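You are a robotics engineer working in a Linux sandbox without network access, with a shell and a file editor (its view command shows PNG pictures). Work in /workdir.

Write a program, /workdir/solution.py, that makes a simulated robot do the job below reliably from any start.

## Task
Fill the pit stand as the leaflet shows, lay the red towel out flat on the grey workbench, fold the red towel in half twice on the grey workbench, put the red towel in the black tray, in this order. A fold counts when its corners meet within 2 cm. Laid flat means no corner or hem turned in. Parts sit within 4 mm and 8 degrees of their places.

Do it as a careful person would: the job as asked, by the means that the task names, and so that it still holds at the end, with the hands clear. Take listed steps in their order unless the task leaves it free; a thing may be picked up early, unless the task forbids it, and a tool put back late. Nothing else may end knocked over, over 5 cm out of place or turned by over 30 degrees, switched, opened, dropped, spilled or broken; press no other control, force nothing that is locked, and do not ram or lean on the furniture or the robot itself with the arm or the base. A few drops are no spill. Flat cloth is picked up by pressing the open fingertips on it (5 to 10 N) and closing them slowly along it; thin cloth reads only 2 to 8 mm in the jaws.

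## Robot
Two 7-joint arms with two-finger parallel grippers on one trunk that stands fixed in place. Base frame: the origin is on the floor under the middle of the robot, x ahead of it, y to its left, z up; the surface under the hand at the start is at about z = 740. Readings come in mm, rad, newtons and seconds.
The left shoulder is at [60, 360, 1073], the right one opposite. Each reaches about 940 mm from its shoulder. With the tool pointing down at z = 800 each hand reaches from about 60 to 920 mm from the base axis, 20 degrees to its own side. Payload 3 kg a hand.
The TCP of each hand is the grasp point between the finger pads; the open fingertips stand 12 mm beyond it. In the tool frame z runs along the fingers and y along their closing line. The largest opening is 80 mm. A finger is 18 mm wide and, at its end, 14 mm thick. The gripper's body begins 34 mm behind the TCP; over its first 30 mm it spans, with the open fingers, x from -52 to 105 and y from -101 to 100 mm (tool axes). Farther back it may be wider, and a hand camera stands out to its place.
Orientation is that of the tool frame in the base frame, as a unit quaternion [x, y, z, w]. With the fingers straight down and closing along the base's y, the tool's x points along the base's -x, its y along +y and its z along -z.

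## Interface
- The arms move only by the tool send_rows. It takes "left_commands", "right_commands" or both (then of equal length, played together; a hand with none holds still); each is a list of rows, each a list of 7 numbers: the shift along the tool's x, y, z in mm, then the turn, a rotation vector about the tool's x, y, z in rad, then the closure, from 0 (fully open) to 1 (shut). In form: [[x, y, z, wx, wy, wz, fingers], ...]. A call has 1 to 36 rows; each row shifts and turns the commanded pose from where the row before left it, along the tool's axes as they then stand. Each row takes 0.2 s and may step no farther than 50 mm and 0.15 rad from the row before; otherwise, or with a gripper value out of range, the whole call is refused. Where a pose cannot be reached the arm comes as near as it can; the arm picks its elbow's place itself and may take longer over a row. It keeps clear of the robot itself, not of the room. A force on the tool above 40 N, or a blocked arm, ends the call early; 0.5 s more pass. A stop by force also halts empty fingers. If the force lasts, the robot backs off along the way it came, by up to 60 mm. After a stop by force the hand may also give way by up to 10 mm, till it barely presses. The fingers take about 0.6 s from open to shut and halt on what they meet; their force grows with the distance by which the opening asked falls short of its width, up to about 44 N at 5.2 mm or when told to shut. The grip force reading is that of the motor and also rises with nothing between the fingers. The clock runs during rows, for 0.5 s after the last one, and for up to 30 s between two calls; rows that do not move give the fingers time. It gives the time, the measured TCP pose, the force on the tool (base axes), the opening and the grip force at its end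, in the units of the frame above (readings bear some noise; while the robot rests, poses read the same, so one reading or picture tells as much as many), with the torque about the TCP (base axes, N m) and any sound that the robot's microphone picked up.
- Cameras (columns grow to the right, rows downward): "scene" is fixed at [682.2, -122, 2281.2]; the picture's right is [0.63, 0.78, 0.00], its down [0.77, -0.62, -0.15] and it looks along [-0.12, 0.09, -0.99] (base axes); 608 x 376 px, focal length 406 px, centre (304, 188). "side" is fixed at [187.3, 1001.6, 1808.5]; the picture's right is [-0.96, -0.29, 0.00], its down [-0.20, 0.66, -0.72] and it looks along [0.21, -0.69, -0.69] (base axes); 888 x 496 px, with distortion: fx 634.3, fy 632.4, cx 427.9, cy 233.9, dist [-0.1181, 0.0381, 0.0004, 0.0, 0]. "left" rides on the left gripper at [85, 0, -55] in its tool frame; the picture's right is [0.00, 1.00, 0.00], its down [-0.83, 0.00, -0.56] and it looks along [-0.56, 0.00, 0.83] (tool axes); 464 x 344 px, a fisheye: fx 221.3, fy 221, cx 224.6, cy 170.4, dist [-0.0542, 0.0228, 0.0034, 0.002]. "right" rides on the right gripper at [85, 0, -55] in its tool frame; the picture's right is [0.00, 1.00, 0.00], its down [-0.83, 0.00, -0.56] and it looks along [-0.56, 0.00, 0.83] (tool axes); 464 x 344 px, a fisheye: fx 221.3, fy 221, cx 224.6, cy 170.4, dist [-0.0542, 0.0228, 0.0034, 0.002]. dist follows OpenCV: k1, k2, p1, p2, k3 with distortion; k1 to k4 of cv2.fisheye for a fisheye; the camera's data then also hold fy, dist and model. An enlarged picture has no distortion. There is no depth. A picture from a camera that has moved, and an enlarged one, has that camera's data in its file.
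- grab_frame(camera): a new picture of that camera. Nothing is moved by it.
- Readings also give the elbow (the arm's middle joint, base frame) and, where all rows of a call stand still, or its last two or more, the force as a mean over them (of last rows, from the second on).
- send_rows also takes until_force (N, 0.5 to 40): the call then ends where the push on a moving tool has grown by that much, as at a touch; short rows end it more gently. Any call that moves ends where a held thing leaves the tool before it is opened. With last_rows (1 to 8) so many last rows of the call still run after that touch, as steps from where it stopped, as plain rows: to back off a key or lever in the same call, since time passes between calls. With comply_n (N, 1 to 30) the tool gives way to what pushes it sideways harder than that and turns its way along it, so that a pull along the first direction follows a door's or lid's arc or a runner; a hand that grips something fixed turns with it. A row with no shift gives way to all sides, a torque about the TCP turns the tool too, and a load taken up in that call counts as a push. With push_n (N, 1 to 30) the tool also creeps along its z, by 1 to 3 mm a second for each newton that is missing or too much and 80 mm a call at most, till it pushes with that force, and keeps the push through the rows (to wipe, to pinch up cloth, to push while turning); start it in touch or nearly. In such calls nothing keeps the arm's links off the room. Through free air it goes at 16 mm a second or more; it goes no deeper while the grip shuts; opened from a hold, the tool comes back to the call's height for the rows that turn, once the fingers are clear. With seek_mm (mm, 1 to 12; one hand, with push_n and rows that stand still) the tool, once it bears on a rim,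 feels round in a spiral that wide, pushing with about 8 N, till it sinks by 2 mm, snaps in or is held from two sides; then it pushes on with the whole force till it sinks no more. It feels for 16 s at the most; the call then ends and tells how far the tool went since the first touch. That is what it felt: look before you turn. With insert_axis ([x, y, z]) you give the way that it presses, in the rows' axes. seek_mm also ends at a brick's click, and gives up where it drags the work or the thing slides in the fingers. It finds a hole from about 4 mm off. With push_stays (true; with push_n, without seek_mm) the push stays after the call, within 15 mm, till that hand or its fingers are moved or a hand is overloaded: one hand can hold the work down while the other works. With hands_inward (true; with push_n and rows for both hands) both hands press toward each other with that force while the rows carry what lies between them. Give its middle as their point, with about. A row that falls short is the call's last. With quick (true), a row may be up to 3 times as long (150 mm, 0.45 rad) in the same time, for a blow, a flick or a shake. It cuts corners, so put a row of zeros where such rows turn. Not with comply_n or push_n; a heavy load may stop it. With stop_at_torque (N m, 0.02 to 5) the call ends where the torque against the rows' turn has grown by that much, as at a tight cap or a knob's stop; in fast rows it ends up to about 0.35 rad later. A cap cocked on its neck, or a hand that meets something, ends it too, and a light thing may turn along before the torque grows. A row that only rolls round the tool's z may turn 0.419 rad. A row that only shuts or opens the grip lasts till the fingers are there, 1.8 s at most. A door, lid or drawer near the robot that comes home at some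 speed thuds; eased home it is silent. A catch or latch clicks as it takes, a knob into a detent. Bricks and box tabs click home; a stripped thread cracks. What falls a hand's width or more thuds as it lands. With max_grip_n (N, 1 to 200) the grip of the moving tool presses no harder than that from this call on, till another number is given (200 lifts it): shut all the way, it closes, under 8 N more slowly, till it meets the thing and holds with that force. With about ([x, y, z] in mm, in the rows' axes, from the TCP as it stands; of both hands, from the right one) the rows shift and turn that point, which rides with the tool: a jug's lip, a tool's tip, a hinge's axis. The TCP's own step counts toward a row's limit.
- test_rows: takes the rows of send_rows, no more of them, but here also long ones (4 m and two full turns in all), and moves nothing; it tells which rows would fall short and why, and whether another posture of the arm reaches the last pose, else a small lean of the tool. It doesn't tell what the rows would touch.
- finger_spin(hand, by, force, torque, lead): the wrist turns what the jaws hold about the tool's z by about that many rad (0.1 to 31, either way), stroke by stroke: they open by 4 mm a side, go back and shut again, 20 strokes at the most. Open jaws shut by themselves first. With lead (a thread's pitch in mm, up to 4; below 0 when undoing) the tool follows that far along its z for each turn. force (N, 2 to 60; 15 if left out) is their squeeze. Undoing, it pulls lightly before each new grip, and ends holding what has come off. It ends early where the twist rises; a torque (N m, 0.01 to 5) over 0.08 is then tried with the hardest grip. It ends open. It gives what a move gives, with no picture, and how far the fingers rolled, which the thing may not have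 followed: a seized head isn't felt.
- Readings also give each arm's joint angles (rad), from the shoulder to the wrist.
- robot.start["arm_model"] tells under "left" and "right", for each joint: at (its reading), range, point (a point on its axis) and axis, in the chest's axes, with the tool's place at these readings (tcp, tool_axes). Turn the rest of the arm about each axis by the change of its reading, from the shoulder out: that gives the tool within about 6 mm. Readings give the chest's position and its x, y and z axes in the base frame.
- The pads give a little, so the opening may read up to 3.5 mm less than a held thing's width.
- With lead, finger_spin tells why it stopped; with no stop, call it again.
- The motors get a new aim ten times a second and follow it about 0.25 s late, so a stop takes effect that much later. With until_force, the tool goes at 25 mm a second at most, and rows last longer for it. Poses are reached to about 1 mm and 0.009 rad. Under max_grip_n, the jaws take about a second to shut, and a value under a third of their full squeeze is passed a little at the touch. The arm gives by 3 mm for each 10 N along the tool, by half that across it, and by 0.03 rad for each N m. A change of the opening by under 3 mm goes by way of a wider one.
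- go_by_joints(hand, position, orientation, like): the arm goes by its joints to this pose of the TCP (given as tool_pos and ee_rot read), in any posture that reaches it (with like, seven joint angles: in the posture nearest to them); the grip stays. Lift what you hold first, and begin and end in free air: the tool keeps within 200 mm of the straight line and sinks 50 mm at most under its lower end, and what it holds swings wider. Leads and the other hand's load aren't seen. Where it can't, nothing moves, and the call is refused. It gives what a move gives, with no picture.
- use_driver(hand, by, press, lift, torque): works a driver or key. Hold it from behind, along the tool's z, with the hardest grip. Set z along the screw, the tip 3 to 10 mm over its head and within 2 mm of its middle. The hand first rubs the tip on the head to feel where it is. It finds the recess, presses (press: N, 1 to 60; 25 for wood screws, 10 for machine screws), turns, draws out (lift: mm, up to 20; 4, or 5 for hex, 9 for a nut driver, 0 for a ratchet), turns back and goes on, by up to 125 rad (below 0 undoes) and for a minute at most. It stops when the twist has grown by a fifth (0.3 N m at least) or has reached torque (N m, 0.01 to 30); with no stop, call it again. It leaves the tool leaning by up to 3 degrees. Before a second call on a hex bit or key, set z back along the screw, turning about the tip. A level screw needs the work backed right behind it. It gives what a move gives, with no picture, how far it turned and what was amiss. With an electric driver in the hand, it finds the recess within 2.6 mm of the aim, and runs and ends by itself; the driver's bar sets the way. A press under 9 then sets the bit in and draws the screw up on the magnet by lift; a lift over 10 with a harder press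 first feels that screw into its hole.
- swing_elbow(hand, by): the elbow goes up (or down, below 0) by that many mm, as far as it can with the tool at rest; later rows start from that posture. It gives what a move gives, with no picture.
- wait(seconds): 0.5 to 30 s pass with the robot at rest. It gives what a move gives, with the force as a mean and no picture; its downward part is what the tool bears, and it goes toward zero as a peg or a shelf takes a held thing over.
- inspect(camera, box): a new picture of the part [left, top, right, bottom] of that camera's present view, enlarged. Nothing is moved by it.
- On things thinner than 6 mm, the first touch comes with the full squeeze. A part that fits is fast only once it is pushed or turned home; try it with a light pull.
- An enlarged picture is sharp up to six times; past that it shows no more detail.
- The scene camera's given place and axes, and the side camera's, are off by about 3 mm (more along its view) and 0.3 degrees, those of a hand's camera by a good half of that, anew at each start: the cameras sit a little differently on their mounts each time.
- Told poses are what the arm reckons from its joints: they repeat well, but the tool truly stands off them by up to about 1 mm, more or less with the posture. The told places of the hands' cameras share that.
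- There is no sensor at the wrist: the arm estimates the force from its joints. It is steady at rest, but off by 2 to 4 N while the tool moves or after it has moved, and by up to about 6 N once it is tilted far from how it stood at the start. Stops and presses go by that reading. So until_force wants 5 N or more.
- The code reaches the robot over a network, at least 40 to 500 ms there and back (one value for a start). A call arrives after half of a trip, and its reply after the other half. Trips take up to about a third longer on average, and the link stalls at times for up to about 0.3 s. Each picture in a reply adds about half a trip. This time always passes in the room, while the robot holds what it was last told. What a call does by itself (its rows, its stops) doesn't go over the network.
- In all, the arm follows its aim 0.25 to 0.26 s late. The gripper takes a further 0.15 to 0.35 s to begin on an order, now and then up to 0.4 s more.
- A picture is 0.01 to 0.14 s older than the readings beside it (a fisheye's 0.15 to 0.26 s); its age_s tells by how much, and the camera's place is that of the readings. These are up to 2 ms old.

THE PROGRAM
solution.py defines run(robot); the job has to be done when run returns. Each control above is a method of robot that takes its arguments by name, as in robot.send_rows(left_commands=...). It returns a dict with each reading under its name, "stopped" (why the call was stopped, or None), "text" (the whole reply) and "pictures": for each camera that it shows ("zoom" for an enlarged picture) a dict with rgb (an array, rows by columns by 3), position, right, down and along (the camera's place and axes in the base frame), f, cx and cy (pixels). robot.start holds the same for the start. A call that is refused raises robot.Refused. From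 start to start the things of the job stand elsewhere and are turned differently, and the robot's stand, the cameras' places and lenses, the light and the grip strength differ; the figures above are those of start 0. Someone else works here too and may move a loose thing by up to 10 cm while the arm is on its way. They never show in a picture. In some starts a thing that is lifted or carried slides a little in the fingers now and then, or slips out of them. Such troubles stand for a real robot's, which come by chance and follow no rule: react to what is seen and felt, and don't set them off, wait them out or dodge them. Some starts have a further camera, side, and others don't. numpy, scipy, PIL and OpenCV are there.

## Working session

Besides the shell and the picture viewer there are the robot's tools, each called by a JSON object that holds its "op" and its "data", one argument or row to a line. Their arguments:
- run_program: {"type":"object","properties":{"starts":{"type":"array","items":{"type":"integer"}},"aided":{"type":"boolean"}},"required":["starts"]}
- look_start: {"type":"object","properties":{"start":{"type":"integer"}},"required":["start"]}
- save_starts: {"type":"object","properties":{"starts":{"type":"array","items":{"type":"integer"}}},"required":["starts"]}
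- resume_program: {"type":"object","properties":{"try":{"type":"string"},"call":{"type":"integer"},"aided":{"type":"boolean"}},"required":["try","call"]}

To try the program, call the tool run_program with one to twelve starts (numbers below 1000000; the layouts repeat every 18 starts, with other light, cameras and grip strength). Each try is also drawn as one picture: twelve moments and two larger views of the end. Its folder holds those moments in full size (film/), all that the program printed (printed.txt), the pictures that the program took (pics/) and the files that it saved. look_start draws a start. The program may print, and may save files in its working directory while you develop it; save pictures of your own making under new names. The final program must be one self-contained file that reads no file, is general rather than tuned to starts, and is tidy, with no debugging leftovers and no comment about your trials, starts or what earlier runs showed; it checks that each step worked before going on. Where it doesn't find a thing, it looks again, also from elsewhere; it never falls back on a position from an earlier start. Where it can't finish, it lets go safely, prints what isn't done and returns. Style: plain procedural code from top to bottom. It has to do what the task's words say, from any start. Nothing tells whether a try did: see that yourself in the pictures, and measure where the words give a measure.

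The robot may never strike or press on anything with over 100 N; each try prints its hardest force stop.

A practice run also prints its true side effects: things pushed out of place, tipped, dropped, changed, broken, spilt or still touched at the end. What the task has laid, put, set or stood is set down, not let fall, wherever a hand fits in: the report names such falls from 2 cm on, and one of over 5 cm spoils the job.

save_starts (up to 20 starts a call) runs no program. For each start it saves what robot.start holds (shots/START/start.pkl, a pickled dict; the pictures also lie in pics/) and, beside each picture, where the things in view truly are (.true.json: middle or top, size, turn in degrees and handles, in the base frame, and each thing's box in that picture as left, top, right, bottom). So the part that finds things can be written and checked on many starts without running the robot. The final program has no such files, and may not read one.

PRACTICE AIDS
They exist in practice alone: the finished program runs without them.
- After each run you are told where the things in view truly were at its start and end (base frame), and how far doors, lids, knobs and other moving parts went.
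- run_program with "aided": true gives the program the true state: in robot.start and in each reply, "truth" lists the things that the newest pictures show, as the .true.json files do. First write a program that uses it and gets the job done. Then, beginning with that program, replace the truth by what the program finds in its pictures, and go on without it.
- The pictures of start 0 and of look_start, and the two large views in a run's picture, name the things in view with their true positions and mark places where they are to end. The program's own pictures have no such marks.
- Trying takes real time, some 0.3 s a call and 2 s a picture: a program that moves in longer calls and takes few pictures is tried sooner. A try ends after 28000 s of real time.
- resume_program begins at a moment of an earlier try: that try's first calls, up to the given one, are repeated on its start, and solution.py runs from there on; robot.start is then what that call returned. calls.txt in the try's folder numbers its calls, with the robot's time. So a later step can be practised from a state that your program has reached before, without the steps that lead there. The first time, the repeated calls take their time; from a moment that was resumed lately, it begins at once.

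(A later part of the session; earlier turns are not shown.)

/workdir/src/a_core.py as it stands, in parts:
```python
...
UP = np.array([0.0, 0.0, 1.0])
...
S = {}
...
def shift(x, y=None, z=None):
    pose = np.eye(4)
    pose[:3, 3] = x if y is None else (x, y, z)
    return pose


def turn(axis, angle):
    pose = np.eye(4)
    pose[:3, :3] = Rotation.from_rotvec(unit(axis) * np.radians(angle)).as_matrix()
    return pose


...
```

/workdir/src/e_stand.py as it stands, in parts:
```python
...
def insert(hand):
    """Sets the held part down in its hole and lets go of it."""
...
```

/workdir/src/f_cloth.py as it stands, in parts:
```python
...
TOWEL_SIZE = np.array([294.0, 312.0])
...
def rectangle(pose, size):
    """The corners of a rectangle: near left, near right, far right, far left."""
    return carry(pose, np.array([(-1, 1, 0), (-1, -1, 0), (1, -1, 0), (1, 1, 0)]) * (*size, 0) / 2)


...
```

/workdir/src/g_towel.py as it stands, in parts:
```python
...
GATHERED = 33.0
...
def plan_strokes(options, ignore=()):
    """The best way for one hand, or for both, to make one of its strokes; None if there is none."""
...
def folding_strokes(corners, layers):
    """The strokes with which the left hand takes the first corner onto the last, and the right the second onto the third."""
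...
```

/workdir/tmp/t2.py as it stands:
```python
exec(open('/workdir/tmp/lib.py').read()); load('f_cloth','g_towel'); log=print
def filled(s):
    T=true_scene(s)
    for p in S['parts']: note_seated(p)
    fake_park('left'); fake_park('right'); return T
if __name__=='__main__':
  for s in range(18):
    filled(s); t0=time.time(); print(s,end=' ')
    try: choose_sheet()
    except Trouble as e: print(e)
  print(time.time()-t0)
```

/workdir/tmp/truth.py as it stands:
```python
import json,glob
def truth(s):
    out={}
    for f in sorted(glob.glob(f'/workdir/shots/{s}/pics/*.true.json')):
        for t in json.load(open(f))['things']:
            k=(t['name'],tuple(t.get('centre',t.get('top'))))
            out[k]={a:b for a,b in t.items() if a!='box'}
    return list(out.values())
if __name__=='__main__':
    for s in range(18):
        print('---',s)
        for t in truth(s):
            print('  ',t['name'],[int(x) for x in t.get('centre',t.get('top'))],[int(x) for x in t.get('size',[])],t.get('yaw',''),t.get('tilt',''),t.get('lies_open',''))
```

View /workdir/tmp/a.png

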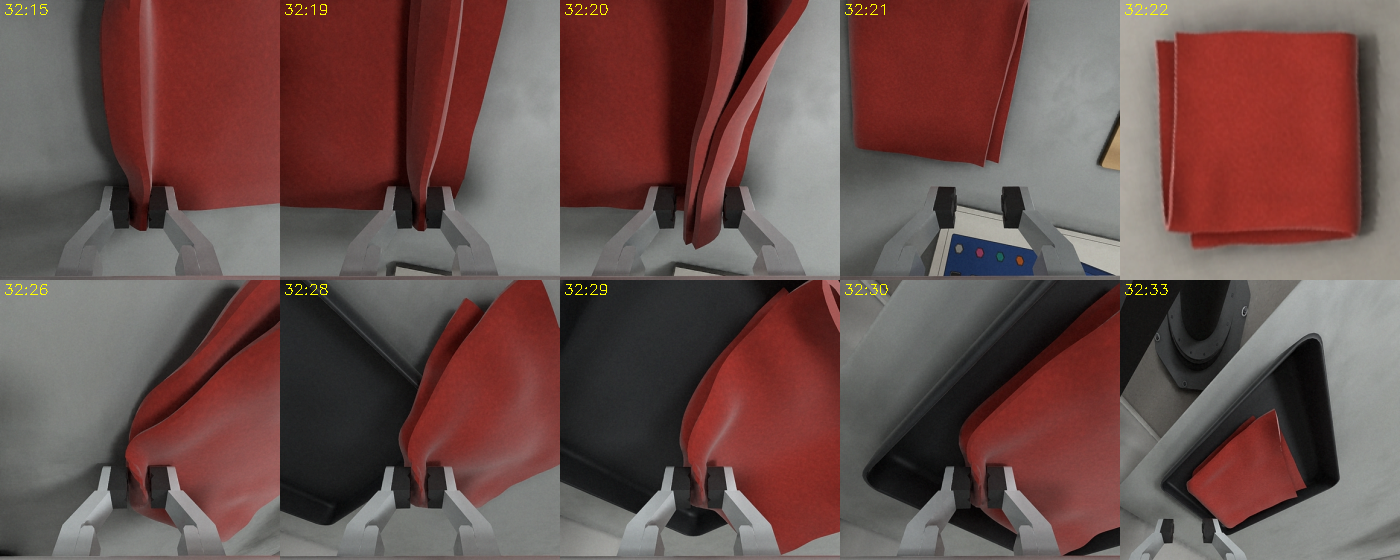

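```bash
cd /workdir
cat > tmp/t4.py <<'E'
__name__='x'; exec(open('/workdir/tmp/t2.py').read()); log=lambda *a:None; GATHERED=42
filled(0); S['obstacles']={}
def c(corners,layers):
    p=plan_strokes(folding_strokes(corners,layers)); return '%2.0f'%p['cost'] if p else '--'
for a in map(int,sys.argv[1:]):
  print('angle',a,' y=-40..-280: fold1, left-near, left-far')
  for x in (620,560,500,440):
    o='%d'%x
    for y in (-40,-100,-160,-220,-280):
        sheet=shift(x,y,745)@turn(UP,a); r=rectangle(sheet@shift(73,0,0),(147,312))
        o+=' | '+' '.join([c(rectangle(sheet,TOWEL_SIZE),1)]+[c(r[k],2) for k in ([1,2,3,0],[2,1,0,3])])
    print(o,flush=True)
E
export OMP_NUM_THREADS=1; (python3 tmp/t4.py -40 -25 -10 > tmp/o1 & python3 tmp/t4.py 0 10 25 > tmp/o2; wait); cat tmp/o1 tmp/o2; python3 - <<'E'
import sys; sys.path.insert(0,'/workdir/tmp')
from truth import truth
for s in range(18):
    T={t['name']:t for t in truth(s)}; b=T['grey workbench']['top']; t=T['towel tray']; st=T['pit stand']
    print(s,[int(v) for v in (*b[:2],*t['top'][:2],t['yaw'],*st['centre'][:2])],end='; ')
E
```

```text
angle -40  y=-40..-280: fold1, left-near, left-far
620 | -- -- -- | -- 14 -- | -- 13 -- | -- 11 -- | -- -- --
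560 |  3 10 -- |  4 10 -- | -- 10 -- | -- 10 -- | -- -- --
500 |  4 10 -- |  4 10 -- |  6 10 -- | -- 10 -- | -- 11 --
440 |  4 10 -- |  6 10 -- |  8 10 -- | 13 10 -- | -- 11 --
angle -25  y=-40..-280: fold1, left-near, left-far
620 |  3 -- -- | -- -- -- | -- -- -- | -- -- -- | -- -- --
560 |  3 14 -- |  4 10 -- |  5 10 -- | -- -- -- | -- -- --
500 |  4 10 -- |  5 10 -- |  6 10 -- |  8 10 -- | 14 -- --
440 |  6 10 -- |  7 10 -- |  9 10 -- | -- 10 -- | -- -- --
angle -10  y=-40..-280: fold1, left-near, left-far
620 |  3 -- -- |  3 -- -- |  5 -- -- | -- -- -- | -- -- --
560 |  4 -- -- |  4 11 -- |  4 12 -- |  5 -- -- |  8 -- --
500 |  5 10 -- |  6 10 -- |  7 10 -- |  8 -- -- | 13 -- --
440 |  7 11 -- |  8 10 -- | 20 10 -- | -- 12 -- | -- -- --
angle 0  y=-40..-280: fold1, left-near, left-far
620 |  3 -- -- |  3 -- -- |  3 -- -- |  5 -- -- |  7 -- --
560 |  4 -- -- |  4 12 -- |  4 -- -- |  4 -- -- |  4 -- --
500 |  5 11 -- |  6 11 -- |  7 11 -- |  8 -- -- |  7 -- --
440 |  7 11 -- |  9 10 -- | -- 10 -- | -- -- -- | -- -- --
angle 10  y=-40..-280: fold1, left-near, left-far
620 |  3 -- -- |  3 -- -- |  3 -- -- |  3 -- -- |  5 -- --
560 |  4 -- -- |  4 -- -- |  4 -- -- |  4 -- -- |  4 -- --
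500 |  4 12 -- |  5 11 -- |  6 -- -- |  6 -- -- |  5 -- --
440 |  7 12 -- |  9 11 -- | 14 11 -- |  9 -- -- |  8 -- --
angle 25  y=-40..-280: fold1, left-near, left-far
620 |  3 -- -- |  3 -- -- |  3 -- -- |  3 -- -- |  3 -- --
560 |  3 -- -- |  3 -- -- |  3 -- -- |  3 -- -- |  3 -- --
500 |  4 -- -- |  4 13 -- |  4 -- -- |  4 -- -- |  4 -- --
440 |  5 13 11 |  6 11 -- |  6 -- -- |  6 -- -- |  5 -- --
0 [720, -10, 438, -352, -89, 379, 261]; 1 [770, -60, 493, -435, -85, 455, 257]; 2 [770, 40, 489, -333, -89, 446, 336]; 3 [670, 90, 393, -282, -96, 326, 386]; 4 [720, -10, 435, -377, -91, 387, 262]; 5 [670, 40, 397, -271, -80, 332, 299]; 6 [670, 40, 382, -278, -92, 347, 393]; 7 [720, -10, 438, -249, -93, 394, 264]; 8 [770, 90, 515, -200, -85, 436, 435]; 9 [670, 40, 395, -267, -87, 355, 290]; 10 [670, 90, 394, -277, -84, 338, 290]; 11 [720, -10, 446, -360, -95, 407, 298]; 12 [770, 40, 500, -246, -84, 458, 304]; 13 [670, -10, 389, -389, -90, 368, 272]; 14 [670, 90, 397, -284, -87, 364, 344]; 15 [670, -60, 413, -332, -93, 351, 114]; 16 [720, -10, 436, -356, -90, 383, 282]; 17 [670, -60, 386, -367, -92, 342, 185]; 
```

```bash
cd /workdir && cat > tmp/t4.py <<'E'
__name__='x'; exec(open('/workdir/tmp/t2.py').read()); log=lambda *a:None; GATHERED=36
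filled(0); S['obstacles']={}
def c(corners,layers):
    p=plan_strokes(folding_strokes(corners,layers)); return '%2.0f'%p['cost'] if p else '--'
for a in map(int,sys.argv[1:]):
  print('angle',a,' y=-40..-280: left-near, left-far, fold2')
  for x in (620,560,500,440):
    o='%d'%x
    for y in (-40,-100,-160,-220,-280):
        sheet=shift(x,y,745)@turn(UP,a); r=rectangle(sheet@shift(0,78,0),(294,156))
        o+=' | '+' '.join([c(rectangle(sheet,TOWEL_SIZE)[k],1) for k in ([1,2,3,0],[2,1,0,3])]+[c(r,2)])
    print(o,flush=True)
E
export OMP_NUM_THREADS=1; (python3 tmp/t4.py -30 -15 > tmp/o1 & python3 tmp/t4.py 0 15 > tmp/o2; wait); cat tmp/o1 tmp/o2
```

```text
angle -30  y=-40..-280: left-near, left-far, fold2
620 |  8 -- -- |  5 -- -- |  5 -- -- |  5 -- -- |  5 -- --
560 |  4 --  9 |  4 --  9 |  4 -- -- |  4 -- -- |  5 -- --
500 |  4  8  9 |  4 15  9 |  4 --  9 |  5 -- 11 |  5 -- --
440 |  4  8  9 |  4 -- 10 |  4 -- 10 |  5 -- 12 |  5 -- 14
angle -15  y=-40..-280: left-near, left-far, fold2
620 |  9 --  9 |  6 --  9 |  5 -- -- |  5 -- -- | -- -- --
560 |  5 15  9 |  5 --  9 |  5 --  9 |  5 -- 10 |  7 -- --
500 |  5  7  9 |  4 -- 10 |  4 -- 10 |  5 -- 10 |  6 -- 11
440 |  5  8 10 |  4 -- 10 |  5 -- 12 |  5 -- 13 |  6 -- --
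angle 0  y=-40..-280: left-near, left-far, fold2
620 |  9 --  9 |  6 --  9 |  6 -- 10 | -- --  9 | -- -- 12
560 |  5 15 10 |  5 -- 10 |  5 -- 10 |  7 -- 10 | -- -- 10
500 |  5  8 10 |  5 -- 10 |  5 -- 10 |  5 -- 11 | -- -- 12
440 |  5  7 10 |  5 -- 10 |  5 -- 11 |  5 -- -- | -- -- --
angle 15  y=-40..-280: left-near, left-far, fold2
620 | 10 --  9 |  7 --  9 | -- --  9 | -- --  9 | -- --  9
560 |  6 -- 10 |  6 --  9 | -- --  9 | -- --  9 | -- --  9
500 |  6  6 10 |  5 -- 10 |  5 -- 10 | -- -- 11 | -- -- 11
440 |  5  6 12 |  4  8 11 |  4 -- -- | -- -- -- | -- -- --
```

```bash
cd /workdir
cat src/e_stand.py
```

```text
# ---------------------------------------------------------------- holding parts

# How far above its foot a part is gripped: from its top end, and from its side.
END_GRIP = {'tube': 47.0, 'battery': 45.0, 'driver': 80.0}
SIDE_GRIP = {'tube': 14.0, 'battery': 13.0, 'driver': 47.0}
# The turn about its axis after which a part looks the same.
SAME_AFTER = {'tube': 15, 'battery': 180, 'driver': 60}
# How freely a part shifts along and turns about the axes of the tool that holds it.
IN_THE_FINGERS = {'tube': np.array([6, 6, 6, .01, .2, .002]), 'battery': np.array([6, 6, 6, .01, .2, .05]),
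                  'driver': np.array([6, 6, 6, .03, .2, .01])}
LIFT = 125.0
PLAY = 13.0


def thickness(part, held):
    """How wide the part is between the fingers, given its pose in the tool frame."""
    return float(np.ptp(solid_of(part['kind'], held)[:, 1]))


def fingers_of(hand):
    finger = np.array([(x * wide, y, z) for x in (-1, 1) for z, wide, thick in ((12, 9.5, 14), (-34, 11, 26))
                       for y in (width_of(hand) / 2, width_of(hand) / 2 + thick)])
    return [carry(pose_of(hand), finger * (1, side, 1)) for side in (-1, 1)]


def hold(hand, part, pose):
    """Keeps that the hand holds the part, which is now in this pose."""
    held = inverse(pose_of(hand)) @ pose
    S['held'][hand], part['let go'] = (part, held), False
    set_load(hand, carry(held, [(0, 0, 10), 2 * middle_of(SHAPES[part['kind']]) - 10 * UP]))
    forget(part['name'])


def check_hold(hand):
    part, held = S['held'][hand]
    if not thickness(part, held) - 9 < width_of(hand) < thickness(part, held) + 5:
        raise Trouble(f'the {part["name"]} is not in the {hand} hand')


def grip(hand, part, pose):
    """Shuts the fingers on the part, which is in this pose."""
    hold(hand, part, pose)
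    if move({hand: [0.0]}, may_stop=True):
        move({hand: [0.0]})
    check_hold(hand)


def let_go(hand, by=PLAY):
    move({hand: [width_of(hand) + by]}, may_stop=True)
    S['held'].pop(hand, None)
    set_load(hand)


def find_in_hand(hand, view):
    """The pose of the held part, which may have slid or swung in the fingers, as the hand's camera sees it."""
    part, held = S['held'][hand]
    shape, tool = SHAPES[part['kind']], pose_of(hand)
    slips = [tool @ turn([0, 1, 0], swing) @ held @ shift(0, 0, slid) for swing in range(-32, 33, 8) for slid in (-16, -8, 0, 8)]
    starts = [(tool @ held, 0.8), (tool @ held, 2.5)] + [(p, 1.2) for p in best_matches(view, shape, part['colour'], slips, 0.7)]
    fits = [refine(view, shape, start, IN_THE_FINGERS[part['kind']], spread, tool, fingers_of(hand)) for start, spread in starts]
    pose, share = max(fits, key=lambda fit: fit[1] - 0.005 * apart(part['kind'], fit[0], tool @ held))
    S['score'] = [round(f[1], 2) for f in fits]
    if share < 0.45:
        raise Trouble(f'the {part["name"]} is not seen in the {hand} hand')
    hold(hand, part, pose)
    return pose


def look_at_held(hand):
    check_hold(hand)
    part, held = S['held'][hand]
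    solid = solid_of(part['kind'], pose_of(hand) @ held)
    return find_in_hand(hand, look(hand, np.vstack([solid + 15 * axis for axis in np.vstack([np.eye(3), -np.eye(3)])])))


def lower_to_touch(hand, pose, force=6.0):
    """Goes slowly to the pose; tells whether the hand met something on the way."""
    return bool(move({hand: [pose]}, pace=4.0, may_stop=True, until_force=force))


# ---------------------------------------------------------------- picking up and putting down

def end_grips(part):
    """The ways to hold a part from its top end, each with the least cost of seating it so."""
    kind = part['kind']
    spins = {'tube': range(0, 360, 15), 'battery': range(0, 360, 90), 'driver': range(0, 360, 60)}[kind]
    grips = [{'grip': pointing_down([0, 0, END_GRIP[kind]], spin, lean), 'spin': spin, 'lean': lean, 'cost': 0}
             for spin in spins for lean in (0, -12, 12, -24, -34)]
    costs = {}
    for hand in HANDS:
        for seating in ways_to_seat(hand, part, grips, 7.0):
            costs.setdefault((hand, seating['spin'] % SAME_AFTER[kind], seating['lean']), seating['cost'])
    return {hand: [dict(g, cost=costs[key] + abs(g['lean']) / 8) for g in grips
                   for key in [(hand, g['spin'] % SAME_AFTER[kind], g['lean'])] if key in costs] for hand in HANDS}


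def side_grips(part, pose):
    """The ways to take a lying part from above, with the camera on the side of its top or of its foot."""
    place = carry(pose, [0, 0, SIDE_GRIP[part['kind']]])
    floor = solid_of(part['kind'], pose)[:, 2].min()
    return [{'grip': inverse(pose) @ pointing_down(at_height(place, max(place[2], floor + 13 + min(abs(lean), 25) / 10)),
                                                   heading(pose[:3, 2]) + end, lean), 'spin': end, 'lean': lean, 'cost': abs(lean) / 5}
            for end in (0, 180) for lean in (22, 12, 0, -12, -25, -40)]


def go_together(a, b):
    """Tells whether two hands can hold one part with these grips."""
    return ball_gap(carry(a, HAND_BALLS[:, :3]), HAND_BALLS[:, 3],
                    carry(b, HAND_BALLS[:, :3]), HAND_BALLS[:, 3]) > HAND_TO_HAND_GAP + 4


def ways_with(hand, part, grips, pose, play=PLAY, ignore=()):
    """The ways to come down on the part in this pose with one of the grips, the best first."""
    ways = []
    widths = [round(thickness(part, inverse(g['grip'])) / 2) * 2 for g in grips]
    for width in set(widths):
        options = [dict(g, poses=[raised(pose @ g['grip'], LIFT), pose @ g['grip']])
                   for g, w in zip(grips, widths) if w == width]
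        ways += ways_to_do(hand, options, width + play, (part['name'], *ignore), S['parked'][OTHER[hand]])
    return sorted(ways, key=lambda w: w['cost'])


def hindrance(hand, tool, point, ignore):
    """A cost for how nearly something stands between the point and the hand's camera."""
    sight = np.linspace(point, place_of(tool @ S['mount'][hand]), 20)[1:]
    return np.clip(20 - min(distance_to(name, sight).min() for name in S['obstacles'] if name not in ignore), 0, 30) / 6


def ways_to_pick(hand, part, pose, grips):
    """Prefers grips that keep off the shirt and let the camera see the part."""
    grips = [dict(g, cost=g['cost'] + hindrance(hand, raised(pose @ g['grip'], LIFT), centre_of(part), [part['name']]))
             for g in grips]
    return (ways_with(hand, part, grips, pose)
            or [dict(w, cost=w['cost'] + 8, snug=True) for w in ways_with(hand, part, grips, pose, 6.0, ['shirt', 'towel'])])


def ways_to_seat(hand, part, grips, play):
    """Prefers grips that let the camera see the hole."""
    rim = raised(seat_of(part), HOLE_DEPTH)
    grips = [dict(g, cost=g['cost'] + hindrance(hand, rim @ g['grip'], place_of(rim), ['stand', part['name']]) ** 2 / 5)
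             for g in grips]
    return ways_with(hand, part, grips, seat_of(part), play)


def alike(kind, pose):
    """The poses in which a resting part looks as it does in this one."""
    middle = shift(carry(pose, middle_of(SHAPES[kind])))
    step = 180 if kind == 'battery' else 3 if pose[2, 2] > 0.9 else 360
    return [middle @ turn(UP, spin) @ inverse(middle) @ pose for spin in range(0, 360, step)]


def neighbours(part, within):
    loose = [p for p in S['parts'] if p is not part and p['name'] in S['poses'] and not p['seated']]
    return [p for p in loose if length(centre_of(p) - centre_of(part)) < within]


def look_at_part(hand, part):
    """Finds the part and its neighbours anew from close by; tells how far it is from where it was thought to be."""
    before, centre = S['poses'][part['name']], centre_of(part)
    view = look(hand, box_corners(centre, (150, 150, 70)))
    for other in neighbours(part, 70):
        pose = find_part(view, other, centre_of(other), 12)
        if pose is not None:
            note(other['name'], other['kind'], pose)
    pose = find_part(view, part, centre, lenience=0.1)
    if pose is None:
        pose = find_part(chart(hand, (centre[:2] - 220).astype(int), (centre[:2] + 220).astype(int), 1.6), part)
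    if pose is None:
        forget(part['name'])
        part['not at'] = [before]
        raise Trouble(f'the {part["name"]} is no longer where it was')
    pose = min(alike(part['kind'], pose), key=lambda p: angle_between(p, before))
    note(part['name'], part['kind'], pose)
    return apart(part['kind'], pose, before)


def pick(hand, part, way_in):
    """Takes the part up; False, with nothing touched, if it lies otherwise than was planned for."""
    park(OTHER[hand])
    rise(hand)
    travel(hand, way_in['joints'][0])
    if look_at_part(hand, part) > 9:
        return False
    pose = S['poses'][part['name']]
    tool, width = pose @ way_in['grip'], thickness(part, inverse(way_in['grip']))
    S['opening'][hand] = width + (7.0 if way_in.get('snug') else PLAY)
    move({hand: [raised(tool, LIFT - 20), raised_to(tool, solid_of(part['kind'], pose)[:, 2].max() + 24)]}, pace=20.0)
    lower_to_touch(hand, tool, 8.0)
    if pose_of(hand)[2, 3] > tool[2, 3] + 4:
        raise Trouble(f'the hand met something on its way down to the {part["name"]}')
    grip(hand, part, pose)
    move({hand: [raised(tool, 15), raised(tool, LIFT)]}, pace=25.0)
    look_at_held(hand)
    return True


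def shared_place():
    """The place on the bench that is most free and well within the reach of both hands."""
    places = np.array([(x, y, BENCH_Z) for x in range(380, 621, 15) for y in range(-150, 181, 15)])
    far = np.max([length((places - shoulder(hand))[:, :2]) for hand in HANDS], 0)
    return places[np.argmax(np.minimum(free_room(places), 110) - 0.25 * np.abs(far - 580))]


def spare_place(away_from):
    """A free place, within the left hand's reach, where a part is in nobody's way."""
    places = np.array([(x, y, BENCH_Z) for x in range(330, 720, 15) for y in range(-150, 620, 15)])
    apart = np.minimum(length((places - away_from)[:, :2]), length(places - shared_place()))
    reach = length((places - shoulder('left'))[:, :2])
    return places[np.argmax(3 * np.minimum(free_room(places), 70) + np.minimum(apart, 220) - 0.2 * np.abs(reach - 500))]


def put_down(hand, place):
    """Sets the held part down: upright if it is held so, else with its foot toward the right arm."""
    park(OTHER[hand])
    rise(hand)
    part, held = S['held'][hand]
    axis = held[:3, 2]
    endwise = abs(axis[2]) > 0.7
    square = -45 if endwise and part['kind'] == 'driver' else wrap(np.degrees(np.arctan2(-axis[0], -axis[2])), 90)
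    options = []
    for camera, lean in itertools.product(range(0, 360, 20), (square, -40, -20, 0)):
        tool = pointing_down(place, camera, lean)
        solid = solid_of(part['kind'], tool @ held)
        tool = shift(place - at_height((solid.min(0) + solid.max(0)) / 2, solid[:, 2].min())) @ tool
        askew = wrap(heading((tool @ held)[:3, 2]) - heading(place - shoulder('right')))
        options.append({'poses': [raised(tool, LIFT), tool], 'cost': abs(lean - square) + (not endwise) * abs(askew) / 60})
    tool = go_to_one_of(hand, options, width_of(hand) + PLAY)['poses'][-1]
    check_hold(hand)
    move({hand: [raised(tool, 25)]}, pace=25.0)
    lower_to_touch(hand, raised(tool, -4))
    pose = pose_of(hand) @ held
    let_go(hand)
    move({hand: [raised(tool, LIFT)]}, pace=25.0)
    rest = max((rest for rest, _ in RESTS[part['kind']]), key=lambda rest: abs(rest[2, :3] @ pose[2, :3]))
    along = 0 if rest[2, 2] > 0.9 else 2
    note(part['name'], part['kind'], shift(at_height(place_of(pose), BENCH_Z))
         @ turn(UP, heading(pose[:3, along]) - heading(rest[:3, along])) @ rest)


def hand_over(giver, grips):
    """Passes the part, held by its side, to the other hand, which takes it by its top end with one of the grips."""
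    taker = OTHER[giver]
    part, held = S['held'][giver]
    place, plans = at_height(shared_place(), BENCH_Z + 165), []
    outward = -np.sign(held[0, 2])
    grips = [g for g in grips if go_together(inverse(held), g['grip'])] or grips
    for bearing, lean in itertools.product((0, -20, 20), (45, 58)):
        tool = pointing_down(place, outward * SIDE[giver] * 90 + bearing, outward * lean)
        takes = [dict(g, poses=[tool @ held @ shift(0, 0, 55) @ g['grip']] + 2 * [tool @ held @ g['grip']])
                 for g in grips]
        gives = [{'poses': [tool, tool, tool @ shift(0, 0, -70)], 'cost': 0}]
        plans.append(best_pair({giver: gives, taker: takes}, 45.0))
    if not any(plans):
        raise Trouble(f'there is no way to pass the {part["name"]} from hand to hand')
    plan = min(filter(None, plans), key=lambda p: p['cost'])
    travel(giver, plan[giver]['joints'][0])
    travel(taker, plan[taker]['joints'][0])
    tool, pose = pose_of(giver), look_at_held(giver)
    view = look(taker, carry(pose, box_corners(middle_of(SHAPES[part['kind']]), (70, 70, 120))))
    starts = [pose @ shift(0, 0, slid) for slid in (0, -4, 4, -8, 8)]
    fits = [refine(view, SHAPES[part['kind']], start, IN_THE_FINGERS[part['kind']], 1.2, tool, fingers_of(giver))
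            for start in [pose] + best_matches(view, SHAPES[part['kind']], part['colour'], starts, 0.7)]
    log('taker', [round(f[1], 2) for f in fits], err(part, pose, tool), [err(part, f[0], tool) for f in fits])
    pose, _ = max(fits + [(pose, 0.5)], key=lambda fit: fit[1] - 0.005 * apart(part['kind'], fit[0], pose))
    take = pose @ plan[taker]['grip']
    if length(place_of(take - tool)) < 25 or angle_between(take, pose_of(taker)) > 14:
        raise Trouble(f'the {part["name"]} has slid too far in the fingers')
    S['opening'][taker] = thickness(part, inverse(plan[taker]['grip'])) + PLAY + 3
    move({taker: [pose @ shift(0, 0, 50) @ plan[taker]['grip'], S['opening'][taker]]})
    lower_to_touch(taker, take, 8.0)
    if length(place_of(pose_of(taker) - take)) > 4:
        raise Trouble('the hands met')
    grip(taker, part, pose)
    let_go(giver, PLAY + 5)
    move({giver: [tool @ shift(0, 0, -70)]}, pace=25.0)
    check_hold(taker)


def make_room_for(part):
    """Moves the part to where both hands get at it, or else moves the loose part that stands nearest to it."""
    others = neighbours(part, 130)
    others.sort(key=lambda p: length(centre_of(p) - centre_of(part)) - 5 * centre_of(p)[2])
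    for moved in [part] + others[:2]:
        pose, kind = S['poses'][moved['name']], moved['kind']
        grips = side_grips(moved, pose) if pose[2, 2] < 0.9 else [
            {'grip': pointing_down([0, 0, END_GRIP[kind]], spin, lean), 'cost': abs(lean) / 8}
            for spin in range(0, 360, 30 if kind == 'tube' else 90) for lean in (0, -15, 15, -30, -42)]
        plans = [(w['cost'], hand, w) for hand in HANDS for w in ways_to_pick(hand, moved, pose, grips)[:1]]
        if plans:
            _, hand, way_in = min(plans, key=lambda plan: plan[0])
            S['plan'] = [(round(c, 1), a, None, moved['name'], w.get('lean'), w.get('snug')) for c, a, w in plans]
            if pick(hand, moved, way_in):
                put_down(hand, shared_place() if moved is part else spare_place(centre_of(part)))
            return
    raise Trouble(f'no hand can get at the {part["name"]}')


def take_by_its_top(part):
    """Gets the part into a hand so that it can be seated; tells which hand, or None after a step toward that."""
    pose, grips = S['poses'][part['name']], end_grips(part)
    plans = []
    for hand, dislike in (('left', 0), ('right', 3)):
        if pose[2, 2] > 0.9:
            plans += [(w['cost'] + dislike, hand, w, hand, pose) for w in ways_to_pick(hand, part, pose, grips[hand])[:1]]
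            continue
        for lying in alike(part['kind'], pose):
            gives = [(give, [g['cost'] for g in grips[hand] if go_together(give['grip'], g['grip'])])
                     for give in side_grips(part, lying)]
            gives = [dict(give, cost=give['cost'] + min(takes) + dislike) for give, takes in gives if takes]
            plans += [(w['cost'], OTHER[hand], w, hand, lying) for w in ways_to_pick(OTHER[hand], part, lying, gives)[:1]]
    if not plans:
        make_room_for(part)
        return None
    _, picker, way_in, seater, pose = min(plans, key=lambda plan: plan[0])
    S['plan'] = [(round(c, 1), a, b, w.get('spin'), w.get('lean'), w.get('snug')) for c, a, w, b, _ in plans]
    note(part['name'], part['kind'], pose)
    if not pick(picker, part, way_in):
        return None
    if seater != picker:
        hand_over(picker, grips[seater])
    return seater


# ---------------------------------------------------------------- seating parts

def held_screens(hand):
    if hand not in S['held']:
        return fingers_of(hand)
    part, held = S['held'][hand]
    return fingers_of(hand) + [carry(pose_of(hand) @ held, corners) for _, corners in SHAPES[part['kind']]]


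def fit_stand(hand, view, pose, reach=0):
    """The pose of the stand near this one, and the share of its edges that the view shows there."""
    def fit(shape, start, slack, spread):
        seated = [solid_of(p['kind'], seat_of(p, start)) for p in S['parts'] if p['seated']]
        return refine(view, shape, start, slack, spread, screens=held_screens(hand) + seated)

    def best(fits):
        return max(fits, key=lambda entry: entry[1] - 0.005 * apart('stand', entry[0], pose))

    rough = pose
    if reach:
        maps = features(view, 'blue', place_of(pose), 1.4)
        _, slid = max((slide_to_match(maps, stand_shape(), pose @ turn(UP, spin), reach) for spin in (-3, -1.5, 0, 1.5, 3)),
                      key=lambda entry: entry[0])
        rough, _ = best(fit(stand_shape(), start, ON_THE_LEVEL, 2.5) for start in (pose, slid))
    mostly_holes = stand_shape() + 2 * stand_shape()[1:]
    return best(fit(mostly_holes, rough @ shift(x, y, 0), np.array([3, 3, .5, 0, 0, .02]), 1.0)
                for x, y in itertools.product((0, -2.2, 2.2), repeat=2))


def look_at_stand(hand):
    """Finds the stand anew from the hand; tells how far it is from where it was thought to be."""
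    before = S['poses']['stand']
    view = look(hand, box_corners(place_of(before), (240, 240, 20)))
    pose, share = fit_stand(hand, view, before, 20)
    if share < 0.72:
        found = find_large(chart(hand, (before[:2, 3] - 250).astype(int), (before[:2, 3] + 250).astype(int), 1.2), 'stand')
        if found is not None:
            found = min(found, found @ turn(UP, 180), key=lambda p: angle_between(p, before))
            view = look(hand, box_corners(place_of(found), (240, 240, 20)))
            pose, share = max((pose, share), fit_stand(hand, view, found, 20), key=lambda fit: fit[1])
    if share < 0.5:
        raise Trouble('the stand is not seen')
    note('stand', 'stand', raised_to(pose, BENCH_Z))
    return apart('stand', pose, before)


def line_up(hand, gap):
    """Brings the foot of the held part over its hole, by pictures that show both; gives the tool's seated pose."""
    part, stand = S['held'][hand][0], S['poses']['stand']
    for attempt in range(6):
        check_hold(hand)
        tool, rim = pose_of(hand), raised(seat_of(part), HOLE_DEPTH)
        view = look(hand, np.vstack([solid_of(part['kind'], tool @ S['held'][hand][1]), carry(rim, ring(52, 0))]))
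        pose = find_in_hand(hand, view)
        stand, share = fit_stand(hand, view, stand)
        if share < 0.35:
            raise Trouble('the stand is not seen under the part')
        seat = seat_of(part, stand)
        spin = heading(pose[:3, 0]) - heading(seat[:3, 0])
        seat = seat @ turn(UP, spin - (0 if part['kind'] == 'tube' else wrap(spin, SAME_AFTER[part['kind']])))
        over = raised(seat, HOLE_DEPTH + gap)
        off = place_of(over - pose)
        log('line_up', off.round(2).tolist(), 'ang %.1f' % angle_between(over, pose), 'share %.2f' % share, S['score'], 'stand', place_of(stand), 'held', place_of(S['held'][hand][1]), S['held'][hand][1][:3,2]*57.3, err(part, pose, tool))
        if length(off[:2]) < 0.8 + 0.2 * attempt and abs(off[2]) < 6 and angle_between(over, pose) < 1 + 0.3 * attempt:
            return shift(off * (1, 1, 0)) @ raised(tool, seat[2, 3] - pose[2, 3])
        tool = over @ inverse(pose) @ tool
        move({hand: [raised(tool, 8), tool]}, pace=10.0)
    raise Trouble(f'the {part["name"]} does not stay over its hole')


def note_seated(part):
    part['seated'] = part['let go'] = True
    note(part['name'], part['kind'], seat_of(part))


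def check_seated(hand, part):
    """Looks whether the part stands upright and home in its hole; if that is not seen, it has to be sought anew."""
    seat = seat_of(part)
    view = look(hand, np.vstack([solid_of(part['kind'], raised(seat, 10)), carry(seat, ring(60, HOLE_DEPTH))]))
    shown = [(paint, np.maximum(corners, (-99, -99, HOLE_DEPTH))) for paint, corners in SHAPES[part['kind']]]
    score, _ = slide_to_match(features(view, part['colour'], place_of(seat), 1.1), shown, seat, 7)
    log('sits %.2f' % score, part['name'])
    if score < (0.25 if part['colour'] == 'silver' else 0.4):
        part['seated'], part['not at'] = False, [seat]
        forget(part['name'])


def insert(hand):
    """Sets the held part down in its hole and lets go of it."""
    park(OTHER[hand])
    part = S['held'][hand][0]
    for _ in range(4):
        held = S['held'][hand][1]
        grips = [{'grip': turn(UP, spin) @ inverse(held), 'cost': 0} for spin in range(0, 360, SAME_AFTER[part['kind']])]
        ways = ways_to_seat(hand, part, grips, 3.0)
        if not ways:
            raise Trouble(f'the {part["name"]} cannot be seated as it is held')
        travel(hand, ways[0]['joints'][0])
        look_at_held(hand)
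        if look_at_stand(hand) < 12 and angle_between(held, S['held'][hand][1]) < 6:
            break
    else:
        raise Trouble('the stand does not keep still')
    seated = seat_of(part) @ ways[0]['grip'] @ held @ inverse(S['held'][hand][1])
    move({hand: [raised(seated, LIFT - 15), raised(seated, HOLE_DEPTH + 8)]}, pace=20.0)
    for attempt in range(4):
        seated = line_up(hand, 4.0)
        move({hand: [raised(seated, HOLE_DEPTH + 2), raised(seated, -4)]}, pace=3.0, may_stop=True, until_force=6.0)
        log('inserted', pose_of(hand)[2, 3] - seated[2, 3], force_on(hand), width_of(hand))
        if pose_of(hand)[2, 3] > seated[2, 3] + 4:
            move({hand: 4 * [0.0]}, may_stop=True, push_n=8.0, seek_mm=3.0 + attempt / 2,
                 insert_axis=(-pose_of(hand)[2, :3]).tolist())
        if pose_of(hand)[2, 3] < seated[2, 3] + 4:
            break
        move({hand: [raised_to(pose_of(hand), seated[2, 3] + HOLE_DEPTH + 6)]}, pace=8.0)
    else:
        raise Trouble(f'the {part["name"]} does not go into its hole')
    let_go(hand, 8.0)
    note_seated(part)
    move({hand: [raised(pose_of(hand), 30), raised(pose_of(hand), LIFT)]}, pace=20.0, may_stop=True)
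    check_seated(hand, part)


def free_hands():
    """Draws both hands back and sets down what they still hold."""
    for hand in HANDS:
        if hand in S['held'] and width_of(hand) < 6:
            let_go(hand, 30.0)
    if length(place_of(pose_of('left') - pose_of('right'))) < 120:
        empty = 'left' if 'right' in S['held'] else 'right'
        let_go(empty)
        move({empty: [pose_of(empty) @ shift(0, 0, -70)]}, may_stop=True)
    for hand in HANDS:
        rise(hand)
    for hand in list(S['held']):
        put_down(hand, shared_place())


def persist(step, recover, *arguments):
    """Repeats a step till it tells that it is done; after a trouble it first recovers."""
    S['troubles'], last = 0, None
    for _ in range(16):
        try:
            if last:
                recover()
            last = None
            if step(*arguments):
                return
        except Trouble as trouble:
            log('TROUBLE', trouble)
            S['troubles'], last = S['troubles'] + 1, trouble
            if S['troubles'] > 7:
                break
    raise last or Trouble('it did not work in many tries')


def seat_part(part):
    """One step toward getting the part into its hole; tells whether it is there."""
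    log('PART', part['name'])
    if part['name'] not in S['poses']:
        survey()
        if part['name'] not in S['poses'] and part['let go']:
            note_seated(part)
            return True
        part['not at'] = []
    if part['name'] not in S['poses']:
        raise Trouble(f'the {part["name"]} is not seen')
    hand = take_by_its_top(part)
    if hand:
        insert(hand)
    return part['seated']


def look_down_on_stand():
    """Finds the stand from close by, and by that how far off the camera is that first saw it."""
    if 'stand' not in S['poses']:
        survey()
        return False
    park('right')
    over = at_height(place_of(S['poses']['stand']), HOVER_Z - 20)
    go_to_one_of('left', [{'poses': [pointing_down(over, camera, lean)], 'cost': abs(lean + 15) / 10}
                          for camera in range(0, 360, 45) for lean in (0, -15, -30)])
    before = place_of(S['poses']['stand'])
    calibrate('left')
    look_at_stand('left')
    correct_drift(S['seen by'].pop('stand', 'left'), place_of(S['poses']['stand']) - before)
    return True


def fill_stand():
    persist(look_down_on_stand, free_hands)
    for final in (False, True):
        for part in S['parts']:
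            if not part['seated']:
                persist(seat_part, free_hands, part)
        if not final:
            persist(look_down_on_stand, free_hands)
            for part in S['parts']:
                check_seated('left', part)
```

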